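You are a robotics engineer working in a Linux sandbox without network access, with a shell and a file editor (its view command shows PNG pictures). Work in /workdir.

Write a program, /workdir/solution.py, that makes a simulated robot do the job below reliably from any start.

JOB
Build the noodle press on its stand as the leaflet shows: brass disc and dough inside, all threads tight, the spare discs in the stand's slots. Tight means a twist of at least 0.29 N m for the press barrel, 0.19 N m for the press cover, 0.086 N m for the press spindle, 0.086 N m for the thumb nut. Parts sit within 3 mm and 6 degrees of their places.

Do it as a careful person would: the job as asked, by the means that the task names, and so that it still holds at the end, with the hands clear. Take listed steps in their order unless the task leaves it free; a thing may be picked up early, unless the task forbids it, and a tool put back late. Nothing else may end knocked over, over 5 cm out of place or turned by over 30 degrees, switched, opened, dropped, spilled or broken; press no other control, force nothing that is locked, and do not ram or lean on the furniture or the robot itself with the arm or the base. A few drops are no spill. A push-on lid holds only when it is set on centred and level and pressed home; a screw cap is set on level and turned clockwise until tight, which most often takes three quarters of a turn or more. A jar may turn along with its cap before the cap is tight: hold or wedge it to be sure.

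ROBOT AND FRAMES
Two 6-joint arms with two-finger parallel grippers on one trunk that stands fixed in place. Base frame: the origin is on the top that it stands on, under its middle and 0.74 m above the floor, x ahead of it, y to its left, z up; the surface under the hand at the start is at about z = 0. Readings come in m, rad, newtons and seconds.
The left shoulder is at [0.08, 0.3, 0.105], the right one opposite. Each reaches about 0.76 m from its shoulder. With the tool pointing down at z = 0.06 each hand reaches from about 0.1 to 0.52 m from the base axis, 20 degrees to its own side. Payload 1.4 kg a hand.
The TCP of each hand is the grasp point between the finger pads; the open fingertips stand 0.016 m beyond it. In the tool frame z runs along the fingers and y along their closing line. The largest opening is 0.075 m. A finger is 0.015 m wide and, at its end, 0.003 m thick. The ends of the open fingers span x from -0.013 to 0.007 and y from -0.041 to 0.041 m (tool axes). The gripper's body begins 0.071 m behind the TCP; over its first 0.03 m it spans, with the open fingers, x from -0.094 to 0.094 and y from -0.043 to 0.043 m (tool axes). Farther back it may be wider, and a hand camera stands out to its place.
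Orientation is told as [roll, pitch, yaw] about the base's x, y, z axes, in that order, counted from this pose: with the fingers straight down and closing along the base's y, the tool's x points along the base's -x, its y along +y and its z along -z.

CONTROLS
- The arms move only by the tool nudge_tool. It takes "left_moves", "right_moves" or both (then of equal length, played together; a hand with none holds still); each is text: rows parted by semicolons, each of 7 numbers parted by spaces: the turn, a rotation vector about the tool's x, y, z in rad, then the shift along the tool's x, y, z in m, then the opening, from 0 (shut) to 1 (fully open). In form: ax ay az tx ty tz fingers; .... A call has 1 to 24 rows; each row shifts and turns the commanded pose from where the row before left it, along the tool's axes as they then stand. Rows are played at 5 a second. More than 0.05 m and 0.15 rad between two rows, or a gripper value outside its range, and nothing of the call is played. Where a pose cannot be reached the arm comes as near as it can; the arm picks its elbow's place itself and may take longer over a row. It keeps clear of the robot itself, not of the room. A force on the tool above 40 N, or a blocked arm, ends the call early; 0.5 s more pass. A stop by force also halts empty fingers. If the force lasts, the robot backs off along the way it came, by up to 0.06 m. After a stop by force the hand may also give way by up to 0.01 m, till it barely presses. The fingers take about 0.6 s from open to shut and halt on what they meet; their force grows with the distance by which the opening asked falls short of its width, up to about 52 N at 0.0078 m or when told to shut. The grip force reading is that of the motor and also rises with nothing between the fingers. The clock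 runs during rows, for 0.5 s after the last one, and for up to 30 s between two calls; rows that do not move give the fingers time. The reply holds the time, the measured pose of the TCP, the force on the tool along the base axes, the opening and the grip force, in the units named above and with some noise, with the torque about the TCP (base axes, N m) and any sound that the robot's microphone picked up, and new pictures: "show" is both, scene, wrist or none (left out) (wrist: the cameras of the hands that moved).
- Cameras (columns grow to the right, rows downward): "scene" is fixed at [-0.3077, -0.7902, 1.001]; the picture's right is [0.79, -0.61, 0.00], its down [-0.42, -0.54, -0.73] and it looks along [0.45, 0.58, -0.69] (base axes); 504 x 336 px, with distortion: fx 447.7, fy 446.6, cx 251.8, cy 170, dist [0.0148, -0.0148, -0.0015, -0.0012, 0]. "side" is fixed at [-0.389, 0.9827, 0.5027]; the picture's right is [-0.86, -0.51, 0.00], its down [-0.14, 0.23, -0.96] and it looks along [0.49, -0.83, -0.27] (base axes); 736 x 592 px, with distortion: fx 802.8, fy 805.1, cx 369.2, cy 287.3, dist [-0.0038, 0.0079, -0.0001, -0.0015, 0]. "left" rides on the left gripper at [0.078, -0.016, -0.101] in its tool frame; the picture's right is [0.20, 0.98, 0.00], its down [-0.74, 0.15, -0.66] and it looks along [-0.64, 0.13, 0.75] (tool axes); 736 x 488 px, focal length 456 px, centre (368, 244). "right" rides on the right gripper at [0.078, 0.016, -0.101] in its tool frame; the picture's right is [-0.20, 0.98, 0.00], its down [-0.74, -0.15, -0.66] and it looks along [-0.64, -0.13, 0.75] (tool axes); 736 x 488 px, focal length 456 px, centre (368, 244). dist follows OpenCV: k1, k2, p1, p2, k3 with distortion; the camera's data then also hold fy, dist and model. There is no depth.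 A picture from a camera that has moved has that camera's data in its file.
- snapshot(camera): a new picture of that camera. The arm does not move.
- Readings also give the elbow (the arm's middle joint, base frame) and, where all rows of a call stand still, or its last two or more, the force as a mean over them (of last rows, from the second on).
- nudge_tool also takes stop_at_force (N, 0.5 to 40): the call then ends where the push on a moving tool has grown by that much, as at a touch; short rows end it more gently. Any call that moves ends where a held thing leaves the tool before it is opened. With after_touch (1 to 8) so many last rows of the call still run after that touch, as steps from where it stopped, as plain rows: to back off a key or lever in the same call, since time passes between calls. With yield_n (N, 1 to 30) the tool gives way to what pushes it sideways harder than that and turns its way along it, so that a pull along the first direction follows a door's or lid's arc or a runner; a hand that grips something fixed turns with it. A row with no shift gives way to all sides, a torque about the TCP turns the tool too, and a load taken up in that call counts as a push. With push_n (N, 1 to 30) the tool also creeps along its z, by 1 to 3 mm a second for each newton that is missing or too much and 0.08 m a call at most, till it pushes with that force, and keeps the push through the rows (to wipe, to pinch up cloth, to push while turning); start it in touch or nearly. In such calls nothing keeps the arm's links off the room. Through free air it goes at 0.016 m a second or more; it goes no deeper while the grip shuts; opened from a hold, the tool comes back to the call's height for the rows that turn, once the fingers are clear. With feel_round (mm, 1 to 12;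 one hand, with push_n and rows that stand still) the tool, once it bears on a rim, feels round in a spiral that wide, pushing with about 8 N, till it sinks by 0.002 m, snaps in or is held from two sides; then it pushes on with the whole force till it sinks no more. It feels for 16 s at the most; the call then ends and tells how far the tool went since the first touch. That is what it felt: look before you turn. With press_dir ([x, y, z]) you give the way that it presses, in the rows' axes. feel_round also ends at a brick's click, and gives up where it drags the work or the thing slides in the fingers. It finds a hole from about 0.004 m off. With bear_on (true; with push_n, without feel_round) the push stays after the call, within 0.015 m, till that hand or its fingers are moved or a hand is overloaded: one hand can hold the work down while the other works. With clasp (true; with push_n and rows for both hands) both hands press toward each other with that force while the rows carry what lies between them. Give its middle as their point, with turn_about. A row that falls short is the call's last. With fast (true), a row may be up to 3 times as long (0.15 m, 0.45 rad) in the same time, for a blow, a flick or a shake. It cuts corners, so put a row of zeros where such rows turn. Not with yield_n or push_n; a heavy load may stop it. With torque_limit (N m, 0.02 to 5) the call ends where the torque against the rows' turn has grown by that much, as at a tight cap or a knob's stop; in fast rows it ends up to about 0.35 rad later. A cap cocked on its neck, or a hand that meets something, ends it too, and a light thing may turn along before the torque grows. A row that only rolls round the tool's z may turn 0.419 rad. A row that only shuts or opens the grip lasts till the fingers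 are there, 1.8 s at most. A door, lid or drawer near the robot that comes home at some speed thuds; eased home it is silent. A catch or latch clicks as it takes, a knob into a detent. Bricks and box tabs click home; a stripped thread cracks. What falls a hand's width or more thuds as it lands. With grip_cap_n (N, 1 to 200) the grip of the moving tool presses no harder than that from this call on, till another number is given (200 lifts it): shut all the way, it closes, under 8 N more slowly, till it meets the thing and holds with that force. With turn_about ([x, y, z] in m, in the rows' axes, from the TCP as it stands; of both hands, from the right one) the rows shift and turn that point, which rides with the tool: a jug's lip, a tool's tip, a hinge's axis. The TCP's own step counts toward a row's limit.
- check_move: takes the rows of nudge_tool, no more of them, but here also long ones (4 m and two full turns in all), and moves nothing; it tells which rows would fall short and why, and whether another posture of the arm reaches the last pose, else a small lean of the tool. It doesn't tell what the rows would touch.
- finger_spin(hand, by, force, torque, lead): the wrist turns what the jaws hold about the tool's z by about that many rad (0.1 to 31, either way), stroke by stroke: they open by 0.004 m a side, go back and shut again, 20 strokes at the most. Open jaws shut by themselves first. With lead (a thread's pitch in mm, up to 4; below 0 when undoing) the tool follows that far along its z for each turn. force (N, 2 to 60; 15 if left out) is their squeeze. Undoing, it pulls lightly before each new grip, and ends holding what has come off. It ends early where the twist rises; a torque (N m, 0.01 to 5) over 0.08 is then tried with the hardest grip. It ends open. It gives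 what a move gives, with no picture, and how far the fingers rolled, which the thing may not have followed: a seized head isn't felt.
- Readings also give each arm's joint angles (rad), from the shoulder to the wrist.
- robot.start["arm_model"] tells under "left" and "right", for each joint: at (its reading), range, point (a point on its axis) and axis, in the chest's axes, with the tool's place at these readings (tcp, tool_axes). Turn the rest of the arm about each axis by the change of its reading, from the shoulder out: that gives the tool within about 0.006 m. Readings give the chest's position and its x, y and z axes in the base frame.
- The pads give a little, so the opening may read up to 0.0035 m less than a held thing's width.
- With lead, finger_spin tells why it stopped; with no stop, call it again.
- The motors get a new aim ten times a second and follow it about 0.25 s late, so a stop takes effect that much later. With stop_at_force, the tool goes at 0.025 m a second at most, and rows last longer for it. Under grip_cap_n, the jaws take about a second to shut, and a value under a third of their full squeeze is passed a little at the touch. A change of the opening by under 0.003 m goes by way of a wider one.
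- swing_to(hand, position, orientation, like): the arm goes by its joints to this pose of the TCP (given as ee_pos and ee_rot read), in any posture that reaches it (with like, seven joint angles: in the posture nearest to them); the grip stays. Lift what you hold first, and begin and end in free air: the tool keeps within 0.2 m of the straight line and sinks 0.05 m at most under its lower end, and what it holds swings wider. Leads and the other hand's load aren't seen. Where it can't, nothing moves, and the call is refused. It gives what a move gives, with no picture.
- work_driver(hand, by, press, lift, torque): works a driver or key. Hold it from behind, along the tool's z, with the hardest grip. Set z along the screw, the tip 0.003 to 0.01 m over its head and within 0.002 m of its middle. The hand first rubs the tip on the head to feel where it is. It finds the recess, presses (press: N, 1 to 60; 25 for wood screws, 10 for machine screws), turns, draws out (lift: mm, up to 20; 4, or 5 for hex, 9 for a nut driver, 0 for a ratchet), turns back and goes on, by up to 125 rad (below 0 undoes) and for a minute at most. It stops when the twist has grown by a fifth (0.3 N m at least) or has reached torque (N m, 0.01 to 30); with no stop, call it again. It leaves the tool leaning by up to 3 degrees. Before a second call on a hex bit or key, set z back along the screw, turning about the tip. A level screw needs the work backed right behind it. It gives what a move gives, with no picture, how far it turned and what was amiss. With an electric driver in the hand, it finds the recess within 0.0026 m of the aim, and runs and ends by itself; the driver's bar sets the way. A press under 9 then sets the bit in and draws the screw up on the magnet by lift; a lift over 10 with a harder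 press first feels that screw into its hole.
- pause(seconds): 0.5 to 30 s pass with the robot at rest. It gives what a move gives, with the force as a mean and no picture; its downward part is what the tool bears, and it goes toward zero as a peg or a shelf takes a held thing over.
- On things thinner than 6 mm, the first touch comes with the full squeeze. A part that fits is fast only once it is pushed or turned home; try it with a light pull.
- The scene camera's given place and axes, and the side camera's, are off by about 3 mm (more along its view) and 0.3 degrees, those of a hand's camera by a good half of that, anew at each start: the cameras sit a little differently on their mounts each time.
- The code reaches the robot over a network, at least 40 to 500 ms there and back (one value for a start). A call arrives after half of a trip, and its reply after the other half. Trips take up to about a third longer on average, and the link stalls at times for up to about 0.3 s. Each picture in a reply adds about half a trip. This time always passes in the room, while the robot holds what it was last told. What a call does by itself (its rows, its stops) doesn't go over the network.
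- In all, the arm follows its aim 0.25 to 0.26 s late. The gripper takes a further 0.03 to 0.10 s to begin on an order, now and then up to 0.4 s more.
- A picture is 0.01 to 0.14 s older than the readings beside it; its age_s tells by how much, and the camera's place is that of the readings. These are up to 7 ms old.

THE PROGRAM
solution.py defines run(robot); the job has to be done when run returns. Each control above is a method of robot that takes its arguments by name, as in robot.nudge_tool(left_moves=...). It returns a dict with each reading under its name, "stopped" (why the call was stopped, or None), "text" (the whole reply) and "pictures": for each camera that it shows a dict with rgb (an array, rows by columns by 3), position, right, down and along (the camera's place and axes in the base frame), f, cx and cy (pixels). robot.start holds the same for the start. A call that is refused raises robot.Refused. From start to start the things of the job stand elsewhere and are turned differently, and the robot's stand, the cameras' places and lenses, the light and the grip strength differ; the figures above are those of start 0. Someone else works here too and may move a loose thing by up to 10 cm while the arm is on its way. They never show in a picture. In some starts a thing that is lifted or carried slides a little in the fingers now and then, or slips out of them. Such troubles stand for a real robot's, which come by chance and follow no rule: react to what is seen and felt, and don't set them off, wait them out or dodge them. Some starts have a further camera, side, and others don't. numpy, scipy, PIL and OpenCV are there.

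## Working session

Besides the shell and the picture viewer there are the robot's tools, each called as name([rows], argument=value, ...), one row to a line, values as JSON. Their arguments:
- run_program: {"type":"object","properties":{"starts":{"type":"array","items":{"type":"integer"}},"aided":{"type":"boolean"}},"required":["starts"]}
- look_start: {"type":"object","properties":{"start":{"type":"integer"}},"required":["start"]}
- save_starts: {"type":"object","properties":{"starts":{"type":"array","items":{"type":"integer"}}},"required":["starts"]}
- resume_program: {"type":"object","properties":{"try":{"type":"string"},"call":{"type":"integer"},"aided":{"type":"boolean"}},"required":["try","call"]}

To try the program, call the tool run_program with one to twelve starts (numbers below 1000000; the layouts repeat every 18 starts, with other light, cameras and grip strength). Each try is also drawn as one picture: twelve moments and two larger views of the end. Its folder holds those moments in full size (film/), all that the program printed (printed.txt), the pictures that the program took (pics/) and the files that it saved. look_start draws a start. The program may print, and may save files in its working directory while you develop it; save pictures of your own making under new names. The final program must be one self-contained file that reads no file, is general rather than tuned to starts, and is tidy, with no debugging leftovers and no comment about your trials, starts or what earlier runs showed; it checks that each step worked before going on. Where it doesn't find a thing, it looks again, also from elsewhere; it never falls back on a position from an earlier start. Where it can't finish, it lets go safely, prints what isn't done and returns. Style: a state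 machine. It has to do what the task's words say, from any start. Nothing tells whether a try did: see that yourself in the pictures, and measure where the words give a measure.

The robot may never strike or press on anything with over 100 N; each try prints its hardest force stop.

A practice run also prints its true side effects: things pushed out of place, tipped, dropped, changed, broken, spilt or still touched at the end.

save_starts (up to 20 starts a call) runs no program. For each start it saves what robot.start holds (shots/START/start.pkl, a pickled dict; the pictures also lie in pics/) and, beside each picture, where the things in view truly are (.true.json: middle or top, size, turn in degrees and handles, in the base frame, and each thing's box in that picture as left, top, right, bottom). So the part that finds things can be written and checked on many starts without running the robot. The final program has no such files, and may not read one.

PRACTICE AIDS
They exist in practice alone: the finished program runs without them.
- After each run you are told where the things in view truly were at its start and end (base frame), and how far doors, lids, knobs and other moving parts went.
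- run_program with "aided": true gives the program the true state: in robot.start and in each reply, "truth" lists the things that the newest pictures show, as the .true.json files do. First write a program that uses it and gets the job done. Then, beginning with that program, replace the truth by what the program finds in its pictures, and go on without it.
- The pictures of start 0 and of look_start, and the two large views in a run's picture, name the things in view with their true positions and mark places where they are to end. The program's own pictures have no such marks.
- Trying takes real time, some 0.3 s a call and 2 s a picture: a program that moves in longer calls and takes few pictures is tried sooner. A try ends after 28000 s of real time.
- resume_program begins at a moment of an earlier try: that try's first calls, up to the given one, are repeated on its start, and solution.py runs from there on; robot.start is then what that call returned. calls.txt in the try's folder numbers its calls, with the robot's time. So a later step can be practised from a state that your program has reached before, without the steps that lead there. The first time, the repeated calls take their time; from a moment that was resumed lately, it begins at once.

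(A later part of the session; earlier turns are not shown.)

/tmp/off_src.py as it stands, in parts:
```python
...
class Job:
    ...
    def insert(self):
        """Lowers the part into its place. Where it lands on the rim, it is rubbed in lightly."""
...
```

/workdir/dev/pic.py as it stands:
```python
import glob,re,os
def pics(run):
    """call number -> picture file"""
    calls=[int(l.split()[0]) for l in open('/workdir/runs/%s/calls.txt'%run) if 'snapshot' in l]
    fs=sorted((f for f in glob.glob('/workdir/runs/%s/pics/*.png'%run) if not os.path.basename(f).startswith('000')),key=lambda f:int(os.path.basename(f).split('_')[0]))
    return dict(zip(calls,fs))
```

View /workdir/v/a.png

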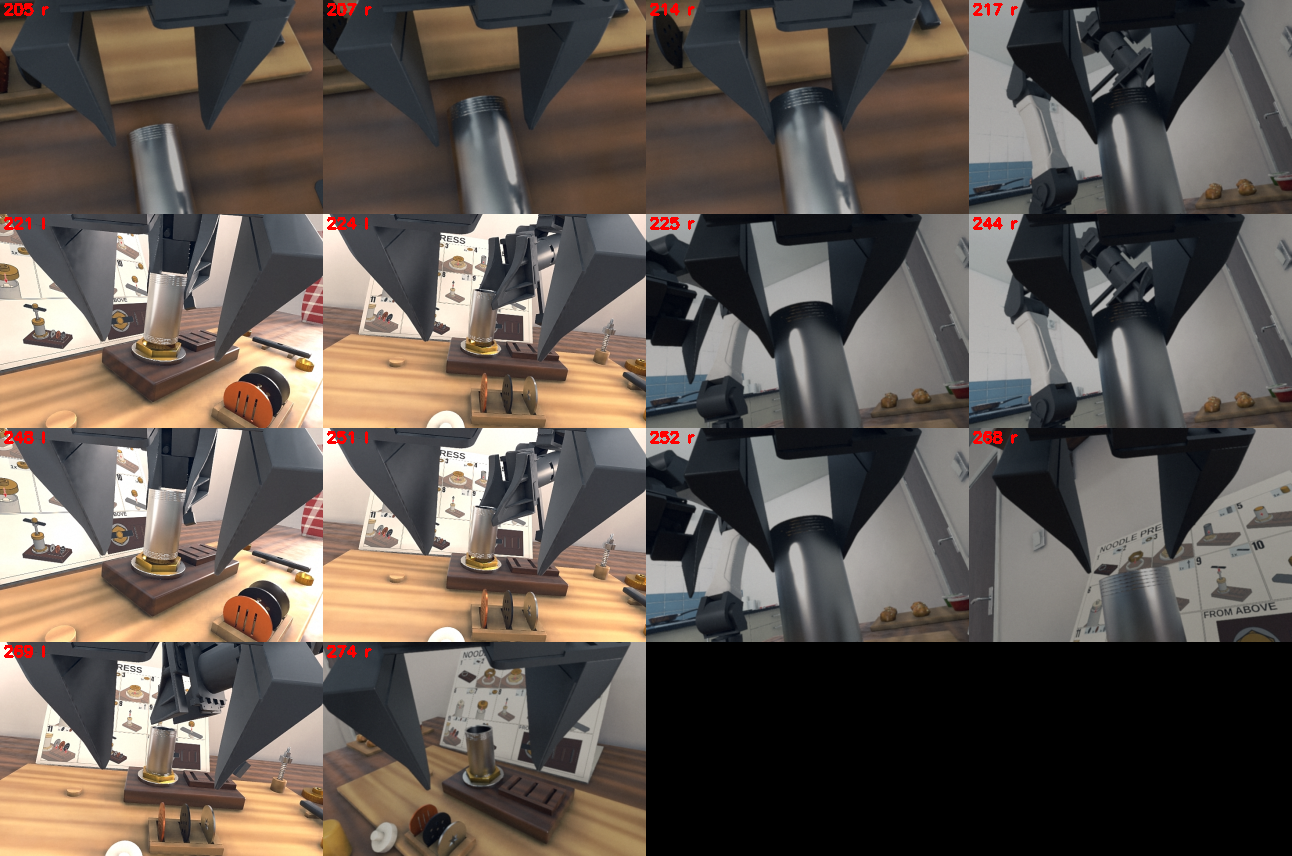

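run_program(starts=[271,273,274,275,278,285,280,281])

```text
start 271: the program ran to its end; ended at 1747 s after 1056 calls; force stops 0; side effects: none; picture: runs/064_start271/film.png
truly, at the start (base frame, m): six-sided ring middle [0.268, 0.303, 0.02], turned -175.0 degrees; brass disc middle [0.35, 0.215, 0.021], turned -90.0 degrees; steel disc middle [0.251, 0.02, 0.035], turned -180.0 degrees; copper disc middle [0.251, 0.08, 0.035], turned 180.0 degrees; black disc middle [0.251, 0.05, 0.035], turned 180.0 degrees; dough roll middle [0.422, 0.393, 0.028], turned -56.0 degrees; piston middle [0.154, 0.2, 0.012], turned -20.0 degrees; cross handle middle [0.295, -0.205, 0.025], turned 0.0 degrees; press barrel middle [0.287, 0.378, 0.043], turned -86.0 degrees; press cover middle [0.153, -0.073, 0.013], turned 166.0 degrees; press spindle middle [0.425, -0.205, 0.064], turned -90.0 degrees; thumb nut middle [0.273, -0.043, 0.022], turned 153.0 degrees; egg pakoda middle [0.368, 0.521, 0.025], turned 160.0 degrees; egg pakoda middle [0.444, 0.521, 0.025], turned -60.0 degrees; bamboo parts board middle [0.34, 0.05, 0.02], turned -90.0 degrees; red chutney pot middle [0.528, 0.521, 0.026], turned -90.0 degrees
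truly, at the end (base frame, m): six-sided ring middle [0.379, 0.075, 0.046], turned 85.0 degrees; brass disc middle [0.379, 0.075, 0.042], turned -110.0 degrees; steel disc middle [0.379, 0.008, 0.061], turned 180.0 degrees; copper disc middle [0.378, -0.022, 0.061], turned 180.0 degrees; black disc middle [0.376, -0.052, 0.061], turned -180.0 degrees; dough roll middle [0.378, 0.076, 0.071], turned -99.0 degrees; piston middle [0.379, 0.075, 0.11], turned -52.0 degrees; cross handle middle [0.379, 0.075, 0.209], turned 1.0 degrees; press barrel middle [0.379, 0.075, 0.085], turned 75.0 degrees; press cover middle [0.379, 0.075, 0.13], turned 72.0 degrees; press spindle middle [0.379, 0.075, 0.174], turned -85.0 degrees; thumb nut middle [0.379, 0.075, 0.224], turned -177.0 degrees; egg pakoda middle [0.368, 0.521, 0.025], turned 160.0 degrees; egg pakoda middle [0.444, 0.521, 0.025], turned -60.0 degrees; bamboo parts board middle [0.34, 0.05, 0.02], turned -90.0 degrees; press stand middle [0.379, 0.03, 0.031], turned -91.0 degrees
The press is built.

start 273: the program ran to its end; ended at 1786 s after 1128 calls; force stops 0; side effects: none; picture: runs/064_start273/film.png
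truly, at the start (base frame, m): six-sided ring middle [0.131, -0.102, 0.014], turned 51.0 degrees; brass disc middle [0.3, 0.165, 0.021], turned -90.0 degrees; steel disc middle [0.201, -0.03, 0.035], turned -180.0 degrees; copper disc middle [0.201, 0.03, 0.035], turned -180.0 degrees; black disc middle [0.201, 0.0, 0.035], turned -180.0 degrees; dough roll middle [0.138, 0.167, 0.028], turned 48.0 degrees; piston middle [0.263, 0.32, 0.012], turned 94.0 degrees; cross handle middle [0.245, -0.255, 0.025], turned 0.0 degrees; press barrel middle [0.366, 0.193, 0.055], turned 70.0 degrees; press cover middle [0.277, -0.338, 0.013], turned -45.0 degrees; press spindle middle [0.375, -0.255, 0.064], turned -90.0 degrees; thumb nut middle [0.414, 0.043, 0.022], turned 21.0 degrees; egg pakoda middle [0.394, 0.471, 0.025], turned -60.0 degrees; egg pakoda middle [0.318, 0.471, 0.025], turned 160.0 degrees; red chutney pot middle [0.478, 0.471, 0.026], turned -90.0 degrees; platter middle [0.4, 0.51, 0.006], turned -90.0 degrees
truly, at the end (base frame, m): six-sided ring middle [0.331, 0.026, 0.046], turned 85.0 degrees; brass disc middle [0.331, 0.025, 0.042], turned -20.0 degrees; steel disc middle [0.33, -0.041, 0.061], turned -179.0 degrees; copper disc middle [0.33, -0.071, 0.061], turned -179.0 degrees; black disc middle [0.328, -0.101, 0.061], turned 179.0 degrees; dough roll middle [0.332, 0.024, 0.071], turned 11.0 degrees; piston middle [0.331, 0.025, 0.11], turned -28.0 degrees; cross handle middle [0.331, 0.025, 0.209], turned 21.0 degrees; press barrel middle [0.331, 0.026, 0.085], turned -101.0 degrees; press cover middle [0.331, 0.026, 0.13], turned -50.0 degrees; press spindle middle [0.331, 0.026, 0.174], turned -69.0 degrees; thumb nut middle [0.331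, 0.026, 0.224], turned 110.0 degrees; egg pakoda middle [0.318, 0.471, 0.025], turned 160.0 degrees; egg pakoda middle [0.394, 0.471, 0.025], turned -60.0 degrees; red chutney pot middle [0.478, 0.471, 0.026], turned -90.0 degrees; platter middle [0.4, 0.51, 0.006], turned -90.0 degrees
The press is built.

start 274: the program ran to its end; ended at 1490 s after 1049 calls; force stops 0; side effects: none; picture: runs/064_start274/film.png
truly, at the start (base frame, m): six-sided ring middle [0.439, 0.089, 0.02], turned 94.0 degrees; brass disc middle [0.35, 0.115, 0.021], turned -90.0 degrees; steel disc middle [0.251, -0.08, 0.035], turned 180.0 degrees; copper disc middle [0.251, -0.02, 0.035], turned 180.0 degrees; black disc middle [0.251, -0.05, 0.035], turned 180.0 degrees; dough roll middle [0.25, 0.18, 0.04], turned -33.0 degrees; piston middle [0.356, 0.293, 0.012], turned -34.0 degrees; cross handle middle [0.295, -0.305, 0.025], turned 0.0 degrees; press barrel middle [0.494, 0.209, 0.043], turned 92.0 degrees; press cover middle [0.189, -0.234, 0.02], turned 49.0 degrees; press spindle middle [0.425, -0.305, 0.064], turned -90.0 degrees; thumb nut middle [0.449, -0.372, 0.01], turned -83.0 degrees; egg pakoda middle [0.368, 0.421, 0.025], turned 160.0 degrees; egg pakoda middle [0.444, 0.421, 0.025], turned -60.0 degrees; red chutney pot middle [0.528, 0.421, 0.026], turned -90.0 degrees; platter middle [0.45, 0.46, 0.006], turned -90.0 degrees
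truly, at the end (base frame, m): six-sided ring middle [0.379, -0.025, 0.046], turned 86.0 degrees; brass disc middle [0.38, -0.025, 0.042], turned -109.0 degrees; steel disc middle [0.379, -0.091, 0.061], turned -1.0 degrees; copper disc middle [0.379, -0.122, 0.061], turned 180.0 degrees; black disc middle [0.377, -0.152, 0.061], turned 180.0 degrees; dough roll middle [0.378, -0.024, 0.071], turned -51.0 degrees; piston middle [0.379, -0.025, 0.11], turned -78.0 degrees; cross handle middle [0.38, -0.025, 0.209], turned 123.0 degrees; press barrel middle [0.379, -0.025, 0.085], turned -96.0 degrees; press cover middle [0.379, -0.025, 0.13], turned 149.0 degrees; egg pakoda middle [0.368, 0.421, 0.025], turned 160.0 degrees; egg pakoda middle [0.444, 0.421, 0.025], turned -60.0 degrees; egg pakoda middle [0.368, 0.499, 0.025], turned 90.0 degrees; platter middle [0.45, 0.46, 0.006], turned -90.0 degrees; press stand middle [0.379, -0.07, 0.031], turned -91.0 degrees; egg pakoda middle [0.444, 0.499, 0.025], turned -130.0 degrees
The press is built.

start 275: the program ran to its end; ended at 1790 s after 1097 calls; force stops 0; side effects: none; picture: runs/064_start275/film.png
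truly, at the start (base frame, m): six-sided ring middle [0.171, 0.206, 0.008], turned 45.0 degrees; brass disc middle [0.35, 0.165, 0.021], turned -90.0 degrees; steel disc middle [0.251, -0.03, 0.035], turned 180.0 degrees; copper disc middle [0.251, 0.03, 0.035], turned 180.0 degrees; black disc middle [0.251, 0.0, 0.035], turned 180.0 degrees; dough roll middle [0.267, 0.112, 0.04], turned 144.0 degrees; piston middle [0.423, 0.35, 0.012], turned 149.0 degrees; cross handle middle [0.295, -0.255, 0.025], turned 0.0 degrees; press barrel middle [0.315, 0.379, 0.024], turned -175.0 degrees; press cover middle [0.499, -0.271, 0.013], turned -77.0 degrees; press spindle middle [0.425, -0.255, 0.064], turned -90.0 degrees; thumb nut middle [0.164, 0.001, 0.01], turned -176.0 degrees; egg pakoda middle [0.368, 0.471, 0.025], turned 160.0 degrees; egg pakoda middle [0.444, 0.471, 0.025], turned -60.0 degrees; red chutney pot middle [0.528, 0.471, 0.026], turned -90.0 degrees; platter middle [0.45, 0.51, 0.006], turned -90.0 degrees
truly, at the end (base frame, m): six-sided ring middle [0.38, 0.026, 0.046], turned -35.0 degrees; brass disc middle [0.38, 0.026, 0.042], turned -110.0 degrees; steel disc middle [0.378, -0.042, 0.061], turned -1.0 degrees; copper disc middle [0.377, -0.07, 0.061], turned 179.0 degrees; black disc middle [0.379, -0.101, 0.061], turned 178.0 degrees; dough roll middle [0.38, 0.025, 0.071], turned 128.0 degrees; piston middle [0.38, 0.026, 0.11], turned 102.0 degrees; cross handle middle [0.38, 0.027, 0.209], turned 100.0 degrees; press barrel middle [0.38, 0.026, 0.085], turned -165.0 degrees; press cover middle [0.38, 0.026, 0.13], turned 171.0 degrees; press spindle middle [0.38, 0.026, 0.174], turned -80.0 degrees; thumb nut middle [0.38,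 0.026, 0.224], turned -141.0 degrees; egg pakoda middle [0.368, 0.471, 0.025], turned 160.0 degrees; egg pakoda middle [0.444, 0.471, 0.025], turned -60.0 degrees; egg pakoda middle [0.368, 0.549, 0.025], turned 90.0 degrees; platter middle [0.45, 0.51, 0.006], turned -90.0 degrees
The press is built.

start 278: the program ran to its end; ended at 1608 s after 1083 calls; force stops 0; side effects: none; picture: runs/064_start278/film.png
truly, at the start (base frame, m): six-sided ring middle [0.407, 0.162, 0.017], turned 145.0 degrees; brass disc middle [0.35, 0.015, 0.021], turned -90.0 degrees; steel disc middle [0.251, -0.18, 0.035], turned -180.0 degrees; copper disc middle [0.251, -0.12, 0.035], turned -180.0 degrees; black disc middle [0.251, -0.15, 0.035], turned -180.0 degrees; dough roll middle [0.302, 0.204, 0.028], turned 4.0 degrees; piston middle [0.16, -0.064, 0.012], turned -142.0 degrees; cross handle middle [0.295, -0.405, 0.025], turned 0.0 degrees; press barrel middle [0.187, 0.186, 0.024], turned 28.0 degrees; press cover middle [0.331, -0.484, 0.013], turned 125.0 degrees; press spindle middle [0.425, -0.405, 0.064], turned -90.0 degrees; thumb nut middle [0.509, -0.435, 0.01], turned 115.0 degrees; egg pakoda middle [0.368, 0.321, 0.025], turned 160.0 degrees; egg pakoda middle [0.444, 0.321, 0.025], turned -60.0 degrees; platter middle [0.45, 0.36, 0.006], turned -90.0 degrees; egg pakoda middle [0.368, 0.399, 0.025], turned 90.0 degrees
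truly, at the end (base frame, m): six-sided ring middle [0.38, -0.125, 0.046], turned 26.0 degrees; brass disc middle [0.38, -0.124, 0.042], turned -110.0 degrees; steel disc middle [0.38, -0.191, 0.061], turned -180.0 degrees; copper disc middle [0.38, -0.222, 0.061], turned -180.0 degrees; black disc middle [0.378, -0.252, 0.061], turned -180.0 degrees; dough roll middle [0.378, -0.124, 0.071], turned -25.0 degrees; piston middle [0.381, -0.124, 0.11], turned -173.0 degrees; cross handle middle [0.38, -0.125, 0.209], turned 36.0 degrees; press barrel middle [0.38, -0.125, 0.085], turned -31.0 degrees; press cover middle [0.38, -0.125, 0.13], turned 94.0 degrees; press spindle middle [0.38, -0.125, 0.174], turned -52.0 degrees; thumb nut middle [0.38, -0.125, 0.224], turned 170.0 degrees; egg pakoda middle [0.368, 0.321, 0.025], turned 160.0 degrees; egg pakoda middle [0.368, 0.399, 0.025], turned 90.0 degrees; egg pakoda middle [0.444, 0.321, 0.025], turned -60.0 degrees; press stand middle [0.38, -0.17, 0.031], turned -90.0 degrees
The press is built.

start 285: the program ran to its end; ended at 1570 s after 1114 calls; force stops 0; side effects: none; picture: runs/064_start285/film.png
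truly, at the start (base frame, m): six-sided ring middle [0.262, 0.015, 0.02], turned -90.0 degrees; brass disc middle [0.35, 0.015, 0.021], turned -90.0 degrees; steel disc middle [0.251, -0.18, 0.035], turned -180.0 degrees; copper disc middle [0.251, -0.12, 0.035], turned -180.0 degrees; black disc middle [0.251, -0.15, 0.035], turned -180.0 degrees; dough roll middle [0.166, -0.06, 0.018], turned -91.0 degrees; piston middle [0.357, 0.186, 0.012], turned 158.0 degrees; cross handle middle [0.295, -0.405, 0.025], turned 0.0 degrees; press barrel middle [0.232, 0.095, 0.055], turned 81.0 degrees; press cover middle [0.177, -0.363, 0.013], turned -34.0 degrees; press spindle middle [0.425, -0.405, 0.064], turned -90.0 degrees; thumb nut middle [0.37, -0.359, 0.022], turned -94.0 degrees; egg pakoda middle [0.368, 0.321, 0.025], turned 160.0 degrees; egg pakoda middle [0.444, 0.321, 0.025], turned -60.0 degrees; platter middle [0.45, 0.36, 0.006], turned -90.0 degrees; egg pakoda middle [0.368, 0.399, 0.025], turned 90.0 degrees
truly, at the end (base frame, m): six-sided ring middle [0.38, -0.124, 0.046], turned -94.0 degrees; brass disc middle [0.379, -0.123, 0.042], turned -109.0 degrees; steel disc middle [0.379, -0.192, 0.061], turned 180.0 degrees; copper disc middle [0.379, -0.221, 0.061], turned 180.0 degrees; black disc middle [0.377, -0.252, 0.061], turned 180.0 degrees; dough roll middle [0.379, -0.124, 0.071], turned 6.0 degrees; piston middle [0.379, -0.124, 0.11], turned 127.0 degrees; cross handle middle [0.38, -0.124, 0.209], turned 29.0 degrees; press barrel middle [0.38, -0.124, 0.085], turned -102.0 degrees; press cover middle [0.38, -0.124, 0.13], turned 80.0 degrees; press spindle middle [0.38, -0.124, 0.174], turned -57.0 degrees; thumb nut middle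 [0.38, -0.124, 0.224], turned -40.0 degrees; egg pakoda middle [0.368, 0.321, 0.025], turned 160.0 degrees; egg pakoda middle [0.368, 0.399, 0.025], turned 90.0 degrees; press stand middle [0.379, -0.169, 0.031], turned -91.0 degrees; egg pakoda middle [0.444, 0.321, 0.025], turned -60.0 degrees
The press is built.

start 280: the program ran to its end; ended at 1590 s after 1074 calls; force stops 0; side effects: none; picture: runs/064_start280/film.png
truly, at the start (base frame, m): six-sided ring middle [0.177, -0.237, 0.008], turned -73.0 degrees; brass disc middle [0.35, 0.015, 0.021], turned -90.0 degrees; steel disc middle [0.251, -0.18, 0.035], turned 180.0 degrees; copper disc middle [0.251, -0.12, 0.035], turned 180.0 degrees; black disc middle [0.251, -0.15, 0.035], turned 180.0 degrees; dough roll middle [0.157, -0.016, 0.028], turned 27.0 degrees; piston middle [0.289, 0.173, 0.012], turned -153.0 degrees; cross handle middle [0.295, -0.405, 0.025], turned 0.0 degrees; press barrel middle [0.177, 0.088, 0.043], turned -25.0 degrees; press cover middle [0.25, -0.011, 0.025], turned -58.0 degrees; press spindle middle [0.425, -0.405, 0.064], turned -90.0 degrees; thumb nut middle [0.398, -0.34, 0.022], turned 141.0 degrees; egg pakoda middle [0.368, 0.321, 0.025], turned 160.0 degrees; egg pakoda middle [0.444, 0.321, 0.025], turned -60.0 degrees; platter middle [0.45, 0.36, 0.006], turned -90.0 degrees; egg pakoda middle [0.368, 0.399, 0.025], turned 90.0 degrees
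truly, at the end (base frame, m): six-sided ring middle [0.381, -0.125, 0.046], turned -94.0 degrees; brass disc middle [0.381, -0.125, 0.042], turned -110.0 degrees; steel disc middle [0.379, -0.191, 0.061], turned 180.0 degrees; copper disc middle [0.381, -0.221, 0.061], turned -180.0 degrees; black disc middle [0.381, -0.252, 0.061], turned -180.0 degrees; dough roll middle [0.38, -0.125, 0.071], turned -24.0 degrees; piston middle [0.381, -0.124, 0.11], turned 162.0 degrees; cross handle middle [0.38, -0.125, 0.209], turned 36.0 degrees; press barrel middle [0.381, -0.125, 0.085], turned 134.0 degrees; press cover middle [0.381, -0.125, 0.13], turned 139.0 degrees; press spindle middle [0.381, -0.125, 0.174], turned -54.0 degrees; thumb nut middle [0.381, -0.125, 0.224], turned -144.0 degrees; egg pakoda middle [0.368, 0.321, 0.025], turned 160.0 degrees; egg pakoda middle [0.368, 0.399, 0.025], turned 90.0 degrees; egg pakoda middle [0.444, 0.321, 0.025], turned -60.0 degrees; press stand middle [0.38, -0.17, 0.031], turned -90.0 degrees
The press is built.

start 281: the program ran to its end; ended at 1688 s after 1074 calls; force stops 0; side effects: none; picture: runs/064_start281/film.png
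truly, at the start (base frame, m): six-sided ring middle [0.162, -0.003, 0.008], turned -85.0 degrees; brass disc middle [0.35, 0.115, 0.021], turned -90.0 degrees; steel disc middle [0.251, -0.08, 0.035], turned -180.0 degrees; copper disc middle [0.251, -0.02, 0.035], turned -180.0 degrees; black disc middle [0.251, -0.05, 0.035], turned -180.0 degrees; dough roll middle [0.186, 0.143, 0.028], turned -178.0 degrees; piston middle [0.22, 0.225, 0.024], turned -143.0 degrees; cross handle middle [0.295, -0.305, 0.025], turned 0.0 degrees; press barrel middle [0.331, 0.189, 0.055], turned 23.0 degrees; press cover middle [0.161, -0.082, 0.013], turned 160.0 degrees; press spindle middle [0.425, -0.305, 0.064], turned -90.0 degrees; thumb nut middle [0.238, -0.166, 0.022], turned 49.0 degrees; egg pakoda middle [0.368, 0.421, 0.025], turned 160.0 degrees; egg pakoda middle [0.444, 0.421, 0.025], turned -60.0 degrees; red chutney pot middle [0.528, 0.421, 0.026], turned -90.0 degrees; platter middle [0.45, 0.46, 0.006], turned -90.0 degrees
truly, at the end (base frame, m): six-sided ring middle [0.38, -0.025, 0.046], turned -95.0 degrees; brass disc middle [0.38, -0.026, 0.042], turned -80.0 degrees; steel disc middle [0.379, -0.091, 0.061], turned 179.0 degrees; copper disc middle [0.377, -0.122, 0.061], turned 179.0 degrees; black disc middle [0.378, -0.152, 0.061], turned 179.0 degrees; piston middle [0.38, -0.026, 0.11], turned -172.0 degrees; cross handle middle [0.38, -0.025, 0.209], turned 22.0 degrees; press barrel middle [0.38, -0.025, 0.085], turned -157.0 degrees; press cover middle [0.38, -0.025, 0.13], turned 21.0 degrees; press spindle middle [0.38, -0.025, 0.174], turned -65.0 degrees; thumb nut middle [0.38, -0.025, 0.224], turned 83.0 degrees; egg pakoda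 middle [0.368, 0.421, 0.025], turned 160.0 degrees; egg pakoda middle [0.444, 0.421, 0.025], turned -60.0 degrees; egg pakoda middle [0.368, 0.499, 0.025], turned 90.0 degrees; platter middle [0.45, 0.46, 0.006], turned -90.0 degrees; press stand middle [0.379, -0.07, 0.031], turned -91.0 degrees
The press is built.
```

```bash
cd /workdir; python3 - <<'EOF'
import cv2,glob,numpy as np,re,os,sys
sys.path.insert(0,'dev')
from pic import pics
ims=[]
for d in sorted(glob.glob('runs/064_*')):
    P=pics(os.path.basename(d))
    calls=[l.split() for l in open(d+'/calls.txt')]
    s=''.join({'nudge_tool':'n','snapshot':'S','check_move':'.'}.get(c[3],'s') for c in calls)
    k=[m.end() for m in re.finditer(r'SnnnnSSn{8,}SS\.',s)][-1]
    ns=[n for n in P if n<=k][-2:]
    for n in ns:
        im=cv2.imread(P[n])[::-1,::-1]; im=cv2.resize(im,None,fx=.44,fy=.44,interpolation=cv2.INTER_AREA)
        cv2.putText(im,d[-3:]+' %d'%n,(3,14),0,.5,(0,0,255),1); ims.append(im)
cv2.imwrite('v/a.png',np.vstack([np.hstack(ims[i:i+4]) for i in range(0,len(ims),4)]))
EOF
```

```text
Traceback (most recent call last):
  File "<stdin>", line 9, in <module>
IndexError: list index out of range
```

View /workdir/v/a.png

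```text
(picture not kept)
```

```bash
cd /workdir; cat > dev/nuts.py <<'EOF'
import cv2,glob,numpy as np,re,os,sys
from pic import pics
ims=[]
for d in sorted(glob.glob('/workdir/runs/%s_*'%sys.argv[1])):
    P=pics(os.path.basename(d))
    calls=[l.split() for l in open(d+'/calls.txt')]
    s=''.join({'nudge_tool':'n','snapshot':'S','check_move':'.'}.get(c[3],'s') for c in calls)
    k=[m.start() for m in re.finditer(r'\.\.n+SnS',s)][-3]
    for n in [n for n in P if n<=k][-2:]:
        im=cv2.imread(P[n])[::-1,::-1]; im=cv2.resize(im,None,fx=.44,fy=.44,interpolation=cv2.INTER_AREA)
        cv2.putText(im,d.split('start')[-1]+' %d'%n,(3,14),0,.5,(0,0,255),1); ims.append(im)
cv2.imwrite('/workdir/v/a.png',np.vstack([np.hstack(ims[i:i+4]) for i in range(0,len(ims),4)]))
EOF
cd dev; python3 nuts.py 064
```

```text
(no output)
```

View /workdir/v/a.png

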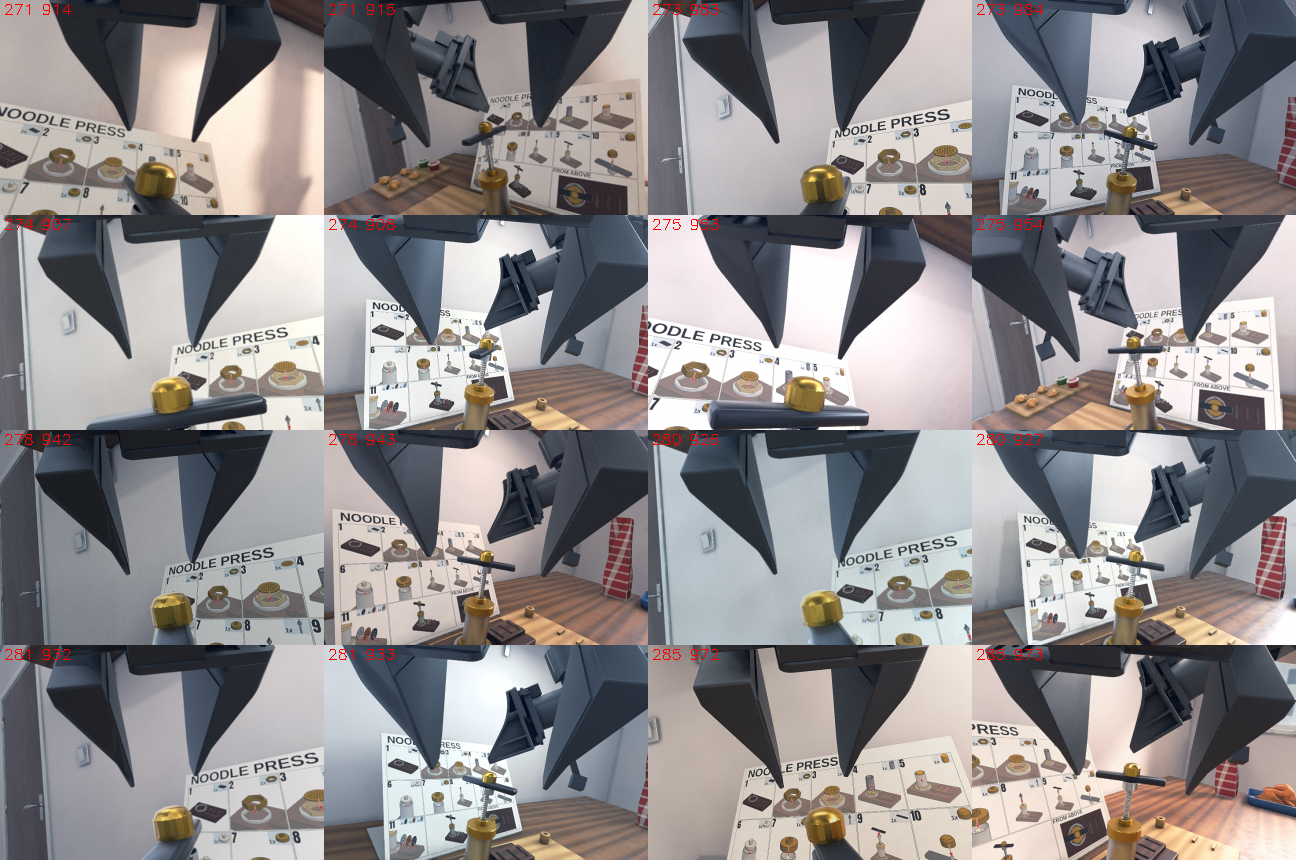

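run_program(starts=[90013,90016,180005,360006,540012,720017,900009,450014])

```text
start 90013: the program ran to its end; ended at 1503 s after 1076 calls; force stops 0; side effects: none; picture: runs/065_start90013/film.png
truly, at the start (base frame, m): six-sided ring middle [0.335, 0.144, 0.02], turned -41.0 degrees; brass disc middle [0.35, 0.065, 0.021], turned -90.0 degrees; steel disc middle [0.251, -0.13, 0.035], turned 180.0 degrees; copper disc middle [0.251, -0.07, 0.035], turned 180.0 degrees; black disc middle [0.251, -0.1, 0.035], turned 180.0 degrees; dough roll middle [0.231, -0.03, 0.04], turned 37.0 degrees; piston middle [0.227, 0.151, 0.024], turned -64.0 degrees; cross handle middle [0.295, -0.355, 0.025], turned 0.0 degrees; press barrel middle [0.155, 0.08, 0.043], turned -75.0 degrees; press cover middle [0.413, -0.298, 0.025], turned 10.0 degrees; press spindle middle [0.425, -0.355, 0.064], turned -90.0 degrees; thumb nut middle [0.433, -0.416, 0.01], turned -61.0 degrees; egg pakoda middle [0.368, 0.371, 0.025], turned 160.0 degrees; egg pakoda middle [0.444, 0.371, 0.025], turned -60.0 degrees; platter middle [0.45, 0.41, 0.006], turned -90.0 degrees; red chutney pot middle [0.528, 0.371, 0.026], turned -90.0 degrees
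truly, at the end (base frame, m): six-sided ring middle [0.381, -0.075, 0.046], turned -94.0 degrees; brass disc middle [0.381, -0.076, 0.042], turned -110.0 degrees; steel disc middle [0.379, -0.142, 0.061], turned 180.0 degrees; copper disc middle [0.38, -0.172, 0.061], turned 180.0 degrees; black disc middle [0.378, -0.202, 0.061], turned 180.0 degrees; dough roll middle [0.379, -0.075, 0.071], turned -3.0 degrees; piston middle [0.381, -0.075, 0.11], turned -107.0 degrees; cross handle middle [0.38, -0.076, 0.209], turned 37.0 degrees; press barrel middle [0.381, -0.075, 0.085], turned 88.0 degrees; press cover middle [0.381, -0.075, 0.13], turned -25.0 degrees; press spindle middle [0.381, -0.075, 0.174], turned -55.0 degrees; thumb nut middle [0.381, -0.075, 0.224], turned 74.0 degrees; egg pakoda middle [0.368, 0.371, 0.025], turned 160.0 degrees; egg pakoda middle [0.444, 0.371, 0.025], turned -60.0 degrees; egg pakoda middle [0.368, 0.449, 0.025], turned 90.0 degrees; press stand middle [0.38, -0.12, 0.031], turned -91.0 degrees
The press is built.

start 90016: the program ran to its end; ended at 1768 s after 1110 calls; force stops 0; side effects: none; picture: runs/065_start90016/film.png
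truly, at the start (base frame, m): six-sided ring middle [0.253, -0.227, 0.02], turned -47.0 degrees; brass disc middle [0.35, 0.065, 0.021], turned -90.0 degrees; steel disc middle [0.251, -0.13, 0.035], turned -180.0 degrees; copper disc middle [0.251, -0.07, 0.035], turned -180.0 degrees; black disc middle [0.251, -0.1, 0.035], turned -180.0 degrees; dough roll middle [0.449, 0.037, 0.04], turned 120.0 degrees; piston middle [0.166, 0.13, 0.012], turned -61.0 degrees; cross handle middle [0.295, -0.355, 0.025], turned 0.0 degrees; press barrel middle [0.433, 0.117, 0.055], turned -134.0 degrees; press cover middle [0.155, -0.09, 0.013], turned -95.0 degrees; press spindle middle [0.425, -0.355, 0.064], turned -90.0 degrees; thumb nut middle [0.458, -0.293, 0.022], turned -110.0 degrees; egg pakoda middle [0.368, 0.371, 0.025], turned 160.0 degrees; egg pakoda middle [0.444, 0.371, 0.025], turned -60.0 degrees; platter middle [0.45, 0.41, 0.006], turned -90.0 degrees; red chutney pot middle [0.528, 0.371, 0.026], turned -90.0 degrees
truly, at the end (base frame, m): six-sided ring middle [0.381, -0.074, 0.046], turned -34.0 degrees; brass disc middle [0.381, -0.075, 0.042], turned -109.0 degrees; steel disc middle [0.381, -0.141, 0.061], turned 180.0 degrees; copper disc middle [0.379, -0.171, 0.061], turned 180.0 degrees; black disc middle [0.38, -0.201, 0.061], turned -180.0 degrees; dough roll middle [0.379, -0.074, 0.071], turned 114.0 degrees; piston middle [0.381, -0.074, 0.11], turned -106.0 degrees; cross handle middle [0.38, -0.074, 0.209], turned 12.0 degrees; press barrel middle [0.381, -0.074, 0.085], turned 49.0 degrees; press cover middle [0.381, -0.074, 0.13], turned 158.0 degrees; press spindle middle [0.381, -0.074, 0.174], turned -70.0 degrees; thumb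 nut middle [0.381, -0.074, 0.224], turned -76.0 degrees; egg pakoda middle [0.368, 0.371, 0.025], turned 160.0 degrees; egg pakoda middle [0.444, 0.371, 0.025], turned -60.0 degrees; egg pakoda middle [0.368, 0.449, 0.025], turned 90.0 degrees; press stand middle [0.38, -0.119, 0.031], turned -91.0 degrees
Setback in insert: the black disc doesn't go in
The press is built.

start 180005: the program ran to its end; ended at 1828 s after 1162 calls; force stops 0; side effects: none; picture: runs/065_start180005/film.png
truly, at the start (base frame, m): six-sided ring middle [0.171, 0.206, 0.008], turned 45.0 degrees; brass disc middle [0.35, 0.165, 0.021], turned -90.0 degrees; steel disc middle [0.251, -0.03, 0.035], turned 180.0 degrees; copper disc middle [0.251, 0.03, 0.035], turned 180.0 degrees; black disc middle [0.251, 0.0, 0.035], turned 180.0 degrees; dough roll middle [0.267, 0.112, 0.04], turned 144.0 degrees; piston middle [0.423, 0.35, 0.012], turned 149.0 degrees; cross handle middle [0.295, -0.255, 0.025], turned 0.0 degrees; press barrel middle [0.315, 0.379, 0.024], turned -175.0 degrees; press cover middle [0.499, -0.271, 0.013], turned -77.0 degrees; press spindle middle [0.425, -0.255, 0.064], turned -90.0 degrees; thumb nut middle [0.164, 0.001, 0.01], turned -176.0 degrees; egg pakoda middle [0.368, 0.471, 0.025], turned 160.0 degrees; egg pakoda middle [0.444, 0.471, 0.025], turned -60.0 degrees; red chutney pot middle [0.528, 0.471, 0.026], turned -90.0 degrees; platter middle [0.45, 0.51, 0.006], turned -90.0 degrees
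truly, at the end (base frame, m): six-sided ring middle [0.379, 0.025, 0.046], turned -35.0 degrees; brass disc middle [0.38, 0.025, 0.042], turned -110.0 degrees; steel disc middle [0.379, -0.043, 0.061], turned 0.0 degrees; copper disc middle [0.379, -0.072, 0.061], turned 180.0 degrees; black disc middle [0.378, -0.102, 0.061], turned 180.0 degrees; dough roll middle [0.378, 0.024, 0.071], turned 115.0 degrees; piston middle [0.379, 0.025, 0.11], turned 104.0 degrees; cross handle middle [0.379, 0.025, 0.209], turned 100.0 degrees; press barrel middle [0.379, 0.025, 0.085], turned -170.0 degrees; press cover middle [0.379, 0.025, 0.13], turned 174.0 degrees; press spindle middle [0.379, 0.025, 0.174], turned -81.0 degrees; thumb nut middle [0.379, 0.025, 0.224], turned 170.0 degrees; egg pakoda middle [0.368, 0.471, 0.025], turned 160.0 degrees; egg pakoda middle [0.444, 0.471, 0.025], turned -60.0 degrees; egg pakoda middle [0.368, 0.549, 0.025], turned 90.0 degrees; platter middle [0.45, 0.51, 0.006], turned -90.0 degrees
Setback in pick: stopped in row 6 (left hand): the held thing left the tool; the commanded pose is now the measured one
Setback in pick: the thumb nut isn't where it was
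The press is built.

start 360006: the program ran to its end; ended at 1746 s after 1140 calls; force stops 0; side effects: none; picture: runs/065_start360006/film.png
truly, at the start (base frame, m): six-sided ring middle [0.247, 0.267, 0.02], turned -126.0 degrees; brass disc middle [0.35, 0.215, 0.021], turned -90.0 degrees; steel disc middle [0.251, 0.02, 0.035], turned -180.0 degrees; copper disc middle [0.251, 0.08, 0.035], turned 180.0 degrees; black disc middle [0.251, 0.05, 0.035], turned -180.0 degrees; dough roll middle [0.153, 0.161, 0.028], turned -75.0 degrees; piston middle [0.202, 0.121, 0.021], turned 85.0 degrees; cross handle middle [0.295, -0.205, 0.025], turned 0.0 degrees; press barrel middle [0.5, 0.406, 0.024], turned 172.0 degrees; press cover middle [0.421, -0.304, 0.013], turned -52.0 degrees; press spindle middle [0.425, -0.205, 0.064], turned -90.0 degrees; thumb nut middle [0.24, -0.157, 0.022], turned -31.0 degrees; noodle press leaflet middle [0.596, 0.139, 0.133], turned -87.0 degrees; egg pakoda middle [0.368, 0.521, 0.025], turned 160.0 degrees; egg pakoda middle [0.444, 0.521, 0.025], turned -60.0 degrees; red chutney pot middle [0.528, 0.521, 0.026], turned -90.0 degrees
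truly, at the end (base frame, m): six-sided ring middle [0.38, 0.076, 0.046], turned 145.0 degrees; brass disc middle [0.379, 0.077, 0.042], turned -110.0 degrees; steel disc middle [0.379, 0.008, 0.061], turned 180.0 degrees; copper disc middle [0.379, -0.021, 0.061], turned -179.0 degrees; black disc middle [0.378, -0.051, 0.061], turned -180.0 degrees; dough roll middle [0.379, 0.075, 0.071], turned -111.0 degrees; piston middle [0.38, 0.075, 0.11], turned 1.0 degrees; cross handle middle [0.379, 0.076, 0.209], turned 19.0 degrees; press barrel middle [0.38, 0.076, 0.085], turned -34.0 degrees; press cover middle [0.38, 0.076, 0.13], turned -143.0 degrees; press spindle middle [0.38, 0.076, 0.174], turned -68.0 degrees; thumb nut middle [0.38, 0.076, 0.224], turned -1.0 degrees; egg pakoda middle [0.368, 0.521, 0.025], turned 160.0 degrees; bamboo parts board middle [0.34, 0.05, 0.02], turned -90.0 degrees; press stand middle [0.379, 0.031, 0.031], turned -91.0 degrees; egg pakoda middle [0.444, 0.521, 0.025], turned -60.0 degrees
The press is built.

start 540012: the program ran to its end; ended at 1536 s after 1092 calls; force stops 0; side effects: none; picture: runs/065_start540012/film.png
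truly, at the start (base frame, m): six-sided ring middle [0.176, 0.132, 0.02], turned -86.0 degrees; brass disc middle [0.3, 0.165, 0.021], turned -90.0 degrees; steel disc middle [0.201, -0.03, 0.035], turned 180.0 degrees; copper disc middle [0.201, 0.03, 0.035], turned 180.0 degrees; black disc middle [0.201, 0.0, 0.035], turned 180.0 degrees; dough roll middle [0.236, 0.354, 0.028], turned -145.0 degrees; piston middle [0.371, 0.35, 0.012], turned 178.0 degrees; cross handle middle [0.245, -0.255, 0.025], turned 0.0 degrees; press barrel middle [0.317, 0.357, 0.024], turned -2.0 degrees; press cover middle [0.435, -0.32, 0.019], turned -36.0 degrees; press spindle middle [0.375, -0.255, 0.064], turned -90.0 degrees; thumb nut middle [0.142, -0.186, 0.01], turned 79.0 degrees; egg pakoda middle [0.394, 0.471, 0.025], turned -60.0 degrees; red chutney pot middle [0.478, 0.471, 0.026], turned -90.0 degrees; egg pakoda middle [0.318, 0.471, 0.025], turned 160.0 degrees; platter middle [0.4, 0.51, 0.006], turned -90.0 degrees
truly, at the end (base frame, m): six-sided ring middle [0.33, 0.025, 0.046], turned -94.0 degrees; brass disc middle [0.33, 0.025, 0.042], turned -109.0 degrees; steel disc middle [0.33, -0.043, 0.061], turned 180.0 degrees; copper disc middle [0.328, -0.072, 0.061], turned 180.0 degrees; black disc middle [0.328, -0.102, 0.061], turned 180.0 degrees; dough roll middle [0.33, 0.024, 0.071], turned 122.0 degrees; piston middle [0.329, 0.025, 0.11], turned 118.0 degrees; cross handle middle [0.33, 0.025, 0.209], turned 18.0 degrees; press barrel middle [0.33, 0.025, 0.085], turned 92.0 degrees; press cover middle [0.33, 0.025, 0.13], turned -70.0 degrees; press spindle middle [0.33, 0.025, 0.174], turned -68.0 degrees; thumb nut middle [0.33, 0.025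, 0.224], turned 176.0 degrees; egg pakoda middle [0.318, 0.471, 0.025], turned 160.0 degrees; egg pakoda middle [0.394, 0.471, 0.025], turned -60.0 degrees; red chutney pot middle [0.478, 0.471, 0.026], turned -90.0 degrees; platter middle [0.4, 0.51, 0.006], turned -90.0 degrees
The press is built.

start 720017: the program ran to its end; ended at 1899 s after 1071 calls; force stops 0; side effects: none; picture: runs/065_start720017/film.png
truly, at the start (base frame, m): six-sided ring middle [0.273, 0.001, 0.02], turned -177.0 degrees; brass disc middle [0.35, 0.065, 0.021], turned -90.0 degrees; steel disc middle [0.251, -0.13, 0.035], turned 180.0 degrees; copper disc middle [0.251, -0.07, 0.035], turned 180.0 degrees; black disc middle [0.251, -0.1, 0.035], turned 180.0 degrees; dough roll middle [0.521, 0.151, 0.028], turned -145.0 degrees; piston middle [0.472, 0.225, 0.012], turned 25.0 degrees; cross handle middle [0.295, -0.355, 0.025], turned 0.0 degrees; press barrel middle [0.165, 0.004, 0.043], turned -126.0 degrees; press cover middle [0.331, -0.441, 0.013], turned 84.0 degrees; press spindle middle [0.425, -0.355, 0.064], turned -90.0 degrees; thumb nut middle [0.25, -0.413, 0.015], turned 164.0 degrees; egg pakoda middle [0.368, 0.371, 0.025], turned 160.0 degrees; egg pakoda middle [0.444, 0.371, 0.025], turned -60.0 degrees; platter middle [0.45, 0.41, 0.006], turned -90.0 degrees; red chutney pot middle [0.528, 0.371, 0.026], turned -90.0 degrees
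truly, at the end (base frame, m): six-sided ring middle [0.379, -0.075, 0.046], turned -155.0 degrees; brass disc middle [0.379, -0.075, 0.042], turned -110.0 degrees; steel disc middle [0.378, -0.141, 0.061], turned 179.0 degrees; copper disc middle [0.378, -0.172, 0.061], turned 179.0 degrees; black disc middle [0.376, -0.201, 0.061], turned 179.0 degrees; dough roll middle [0.381, -0.074, 0.071], turned 180.0 degrees; piston middle [0.379, -0.075, 0.11], turned -5.0 degrees; cross handle middle [0.379, -0.075, 0.209], turned 31.0 degrees; press barrel middle [0.379, -0.075, 0.085], turned 61.0 degrees; press cover middle [0.379, -0.075, 0.13], turned 48.0 degrees; press spindle middle [0.379, -0.075, 0.174], turned -54.0 degrees; thumb nut middle [0.379, -0.075, 0.224], turned -64.0 degrees; egg pakoda middle [0.368, 0.371, 0.025], turned 160.0 degrees; egg pakoda middle [0.444, 0.371, 0.025], turned -60.0 degrees; egg pakoda middle [0.368, 0.449, 0.025], turned 90.0 degrees; press stand middle [0.378, -0.12, 0.031], turned -91.0 degrees
The press is built.

start 900009: the program ran to its end; ended at 1903 s after 1107 calls; force stops 0; side effects: none; picture: runs/065_start900009/film.png
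truly, at the start (base frame, m): six-sided ring middle [0.222, 0.198, 0.02], turned 30.0 degrees; brass disc middle [0.3, 0.065, 0.021], turned -90.0 degrees; steel disc middle [0.201, -0.13, 0.035], turned 180.0 degrees; copper disc middle [0.201, -0.07, 0.035], turned 180.0 degrees; black disc middle [0.201, -0.1, 0.035], turned 180.0 degrees; dough roll middle [0.13, -0.002, 0.028], turned -149.0 degrees; piston middle [0.388, 0.061, 0.024], turned -144.0 degrees; cross handle middle [0.245, -0.355, 0.025], turned 0.0 degrees; press barrel middle [0.316, 0.23, 0.043], turned -91.0 degrees; press cover middle [0.246, -0.29, 0.025], turned -156.0 degrees; press spindle middle [0.375, -0.355, 0.064], turned -90.0 degrees; thumb nut middle [0.395, -0.433, 0.01], turned 60.0 degrees; egg pakoda middle [0.394, 0.371, 0.025], turned -60.0 degrees; red chutney pot middle [0.478, 0.371, 0.026], turned -90.0 degrees; egg pakoda middle [0.318, 0.371, 0.025], turned 160.0 degrees; platter middle [0.4, 0.41, 0.006], turned -90.0 degrees
truly, at the end (base frame, m): six-sided ring middle [0.33, -0.075, 0.046], turned -35.0 degrees; brass disc middle [0.331, -0.075, 0.042], turned -110.0 degrees; steel disc middle [0.329, -0.142, 0.061], turned 0.0 degrees; copper disc middle [0.328, -0.172, 0.061], turned 180.0 degrees; black disc middle [0.329, -0.202, 0.061], turned -180.0 degrees; dough roll middle [0.331, -0.075, 0.071], turned 167.0 degrees; cross handle middle [0.33, -0.075, 0.209], turned 133.0 degrees; press barrel middle [0.33, -0.075, 0.085], turned 74.0 degrees; press cover middle [0.33, -0.075, 0.13], turned 53.0 degrees; press spindle middle [0.33, -0.075, 0.174], turned -54.0 degrees; thumb nut middle [0.33, -0.075, 0.224], turned -59.0 degrees; egg pakoda middle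 [0.318, 0.371, 0.025], turned 160.0 degrees; egg pakoda middle [0.394, 0.371, 0.025], turned -60.0 degrees; egg pakoda middle [0.318, 0.449, 0.025], turned 90.0 degrees; platter middle [0.4, 0.41, 0.006], turned -90.0 degrees; press stand middle [0.329, -0.12, 0.031], turned -91.0 degrees
The press is built.

start 450014: the program ran to its end; ended at 1532 s after 1078 calls; force stops 0; side effects: none; picture: runs/065_start450014/film.png
truly, at the start (base frame, m): six-sided ring middle [0.27, 0.04, 0.02], turned 60.0 degrees; brass disc middle [0.35, 0.115, 0.021], turned -90.0 degrees; steel disc middle [0.251, -0.08, 0.035], turned -180.0 degrees; copper disc middle [0.251, -0.02, 0.035], turned -180.0 degrees; black disc middle [0.251, -0.05, 0.035], turned -180.0 degrees; dough roll middle [0.279, 0.128, 0.04], turned 58.0 degrees; piston middle [0.236, 0.3, 0.012], turned -156.0 degrees; cross handle middle [0.295, -0.305, 0.025], turned 0.0 degrees; press barrel middle [0.276, 0.318, 0.024], turned 177.0 degrees; press cover middle [0.446, -0.388, 0.013], turned -115.0 degrees; press spindle middle [0.425, -0.305, 0.064], turned -90.0 degrees; thumb nut middle [0.182, -0.012, 0.01], turned 134.0 degrees; egg pakoda middle [0.368, 0.421, 0.025], turned 160.0 degrees; egg pakoda middle [0.444, 0.421, 0.025], turned -60.0 degrees; red chutney pot middle [0.528, 0.421, 0.026], turned -90.0 degrees; platter middle [0.45, 0.46, 0.006], turned -90.0 degrees
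truly, at the end (base frame, m): six-sided ring middle [0.38, -0.025, 0.046], turned 25.0 degrees; brass disc middle [0.381, -0.026, 0.042], turned -110.0 degrees; steel disc middle [0.379, -0.092, 0.061], turned 178.0 degrees; copper disc middle [0.379, -0.122, 0.061], turned 179.0 degrees; black disc middle [0.378, -0.151, 0.061], turned 179.0 degrees; dough roll middle [0.379, -0.024, 0.071], turned 39.0 degrees; piston middle [0.38, -0.024, 0.11], turned -143.0 degrees; cross handle middle [0.38, -0.025, 0.209], turned 30.0 degrees; press barrel middle [0.38, -0.025, 0.085], turned -85.0 degrees; press cover middle [0.38, -0.025, 0.13], turned -114.0 degrees; press spindle middle [0.38, -0.025, 0.174], turned -66.0 degrees; thumb nut middle [0.38, -0.025, 0.224], turned 152.0 degrees; egg pakoda middle [0.368, 0.421, 0.025], turned 160.0 degrees; egg pakoda middle [0.444, 0.421, 0.025], turned -60.0 degrees; egg pakoda middle [0.368, 0.499, 0.025], turned 90.0 degrees; platter middle [0.45, 0.46, 0.006], turned -90.0 degrees
The press is built.
```

```bash
cd /workdir/dev; cat > ev.py <<'EOF'
import cv2,glob,numpy as np,re,os,sys
from pic import pics
ims=[]
def seq(r):
    calls=[l.split() for l in open('/workdir/runs/%s/calls.txt'%r)]
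    return ''.join({'nudge_tool':'n','snapshot':'S','check_move':'.'}.get(c[3],'s') for c in calls)
def add(r,n):
    P=pics(r); im=cv2.imread(P[n])[::-1,::-1]; im=cv2.resize(im,None,fx=.44,fy=.44,interpolation=cv2.INTER_AREA)
    cv2.putText(im,r.split('start')[-1]+' %d'%n,(3,14),0,.5,(0,0,255),2); ims.append(im)
for r in ['065_start180005','063_start266','063_start261','063_start254']:
    s=seq(r); P=sorted(pics(r))
    for m in re.finditer(r'\.\.n+S',s):
        if not re.match(r'(nSn+S)+\.n+S[n]',s[m.end():]) or re.match(r'nSn+\.',s[m.end():]):
            print(r,m.end(),s[m.start():m.end()+40])
            for n in [n for n in P if n>=m.end()][:4 if 'nSnnnnn'==s[m.end():m.end()+7] else 2]: add(r,n)
for r,i in (('065_start900009',5),('064_start281',4)):
    s=seq(r); P=sorted(pics(r)); k=[m.start() for m in re.finditer(r'\.\.n+S',s)][i]
    for n in [n for n in P if n<=k][-2:]: add(r,n)
ims+=[0*ims[0]]*(-len(ims)%4)
cv2.imwrite('/workdir/v/a.png',np.vstack([np.hstack(ims[i:i+4]) for i in range(0,len(ims),4)]))
EOF
python3 ev.py
```

```text
065_start180005 168 ..nSnSnnnnnSnnnnnnS.nnSn.nS.nSSnnnnnnnnnnnnn
065_start180005 787 ..nSnSnnnnnnnn.n.nS.nS.nS.n..nSnn.n.nS.nS.nS
065_start180005 814 ..nSnn.n.nS.nS.nS..nSnSnnnnnnS.nSn.nS.nSSnnn
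063_start266 88 ..nSnSnn.n.nS.nS.nS..nSnSnnnnnnS.nSn.nS.nSSn
063_start266 148 ..nSnSnnnnnSnnnnnSnnnnnnS.nSn.nS.nSSnnnnnnnn
063_start261 721 ..nSnn.nS.nS.nS.n.nS.nS.nS.n..nSnSnnnnnnS.nS
063_start254 89 ..nnSnSnnnnnSnnnnnSnnnnnnnS.nSn.nS.nSSnnnnnnn
063_start254 352 ..nnSnSnn.nn.nS.nS.nS.n..nSnSnnnnnnS.nSn.nS.n
```

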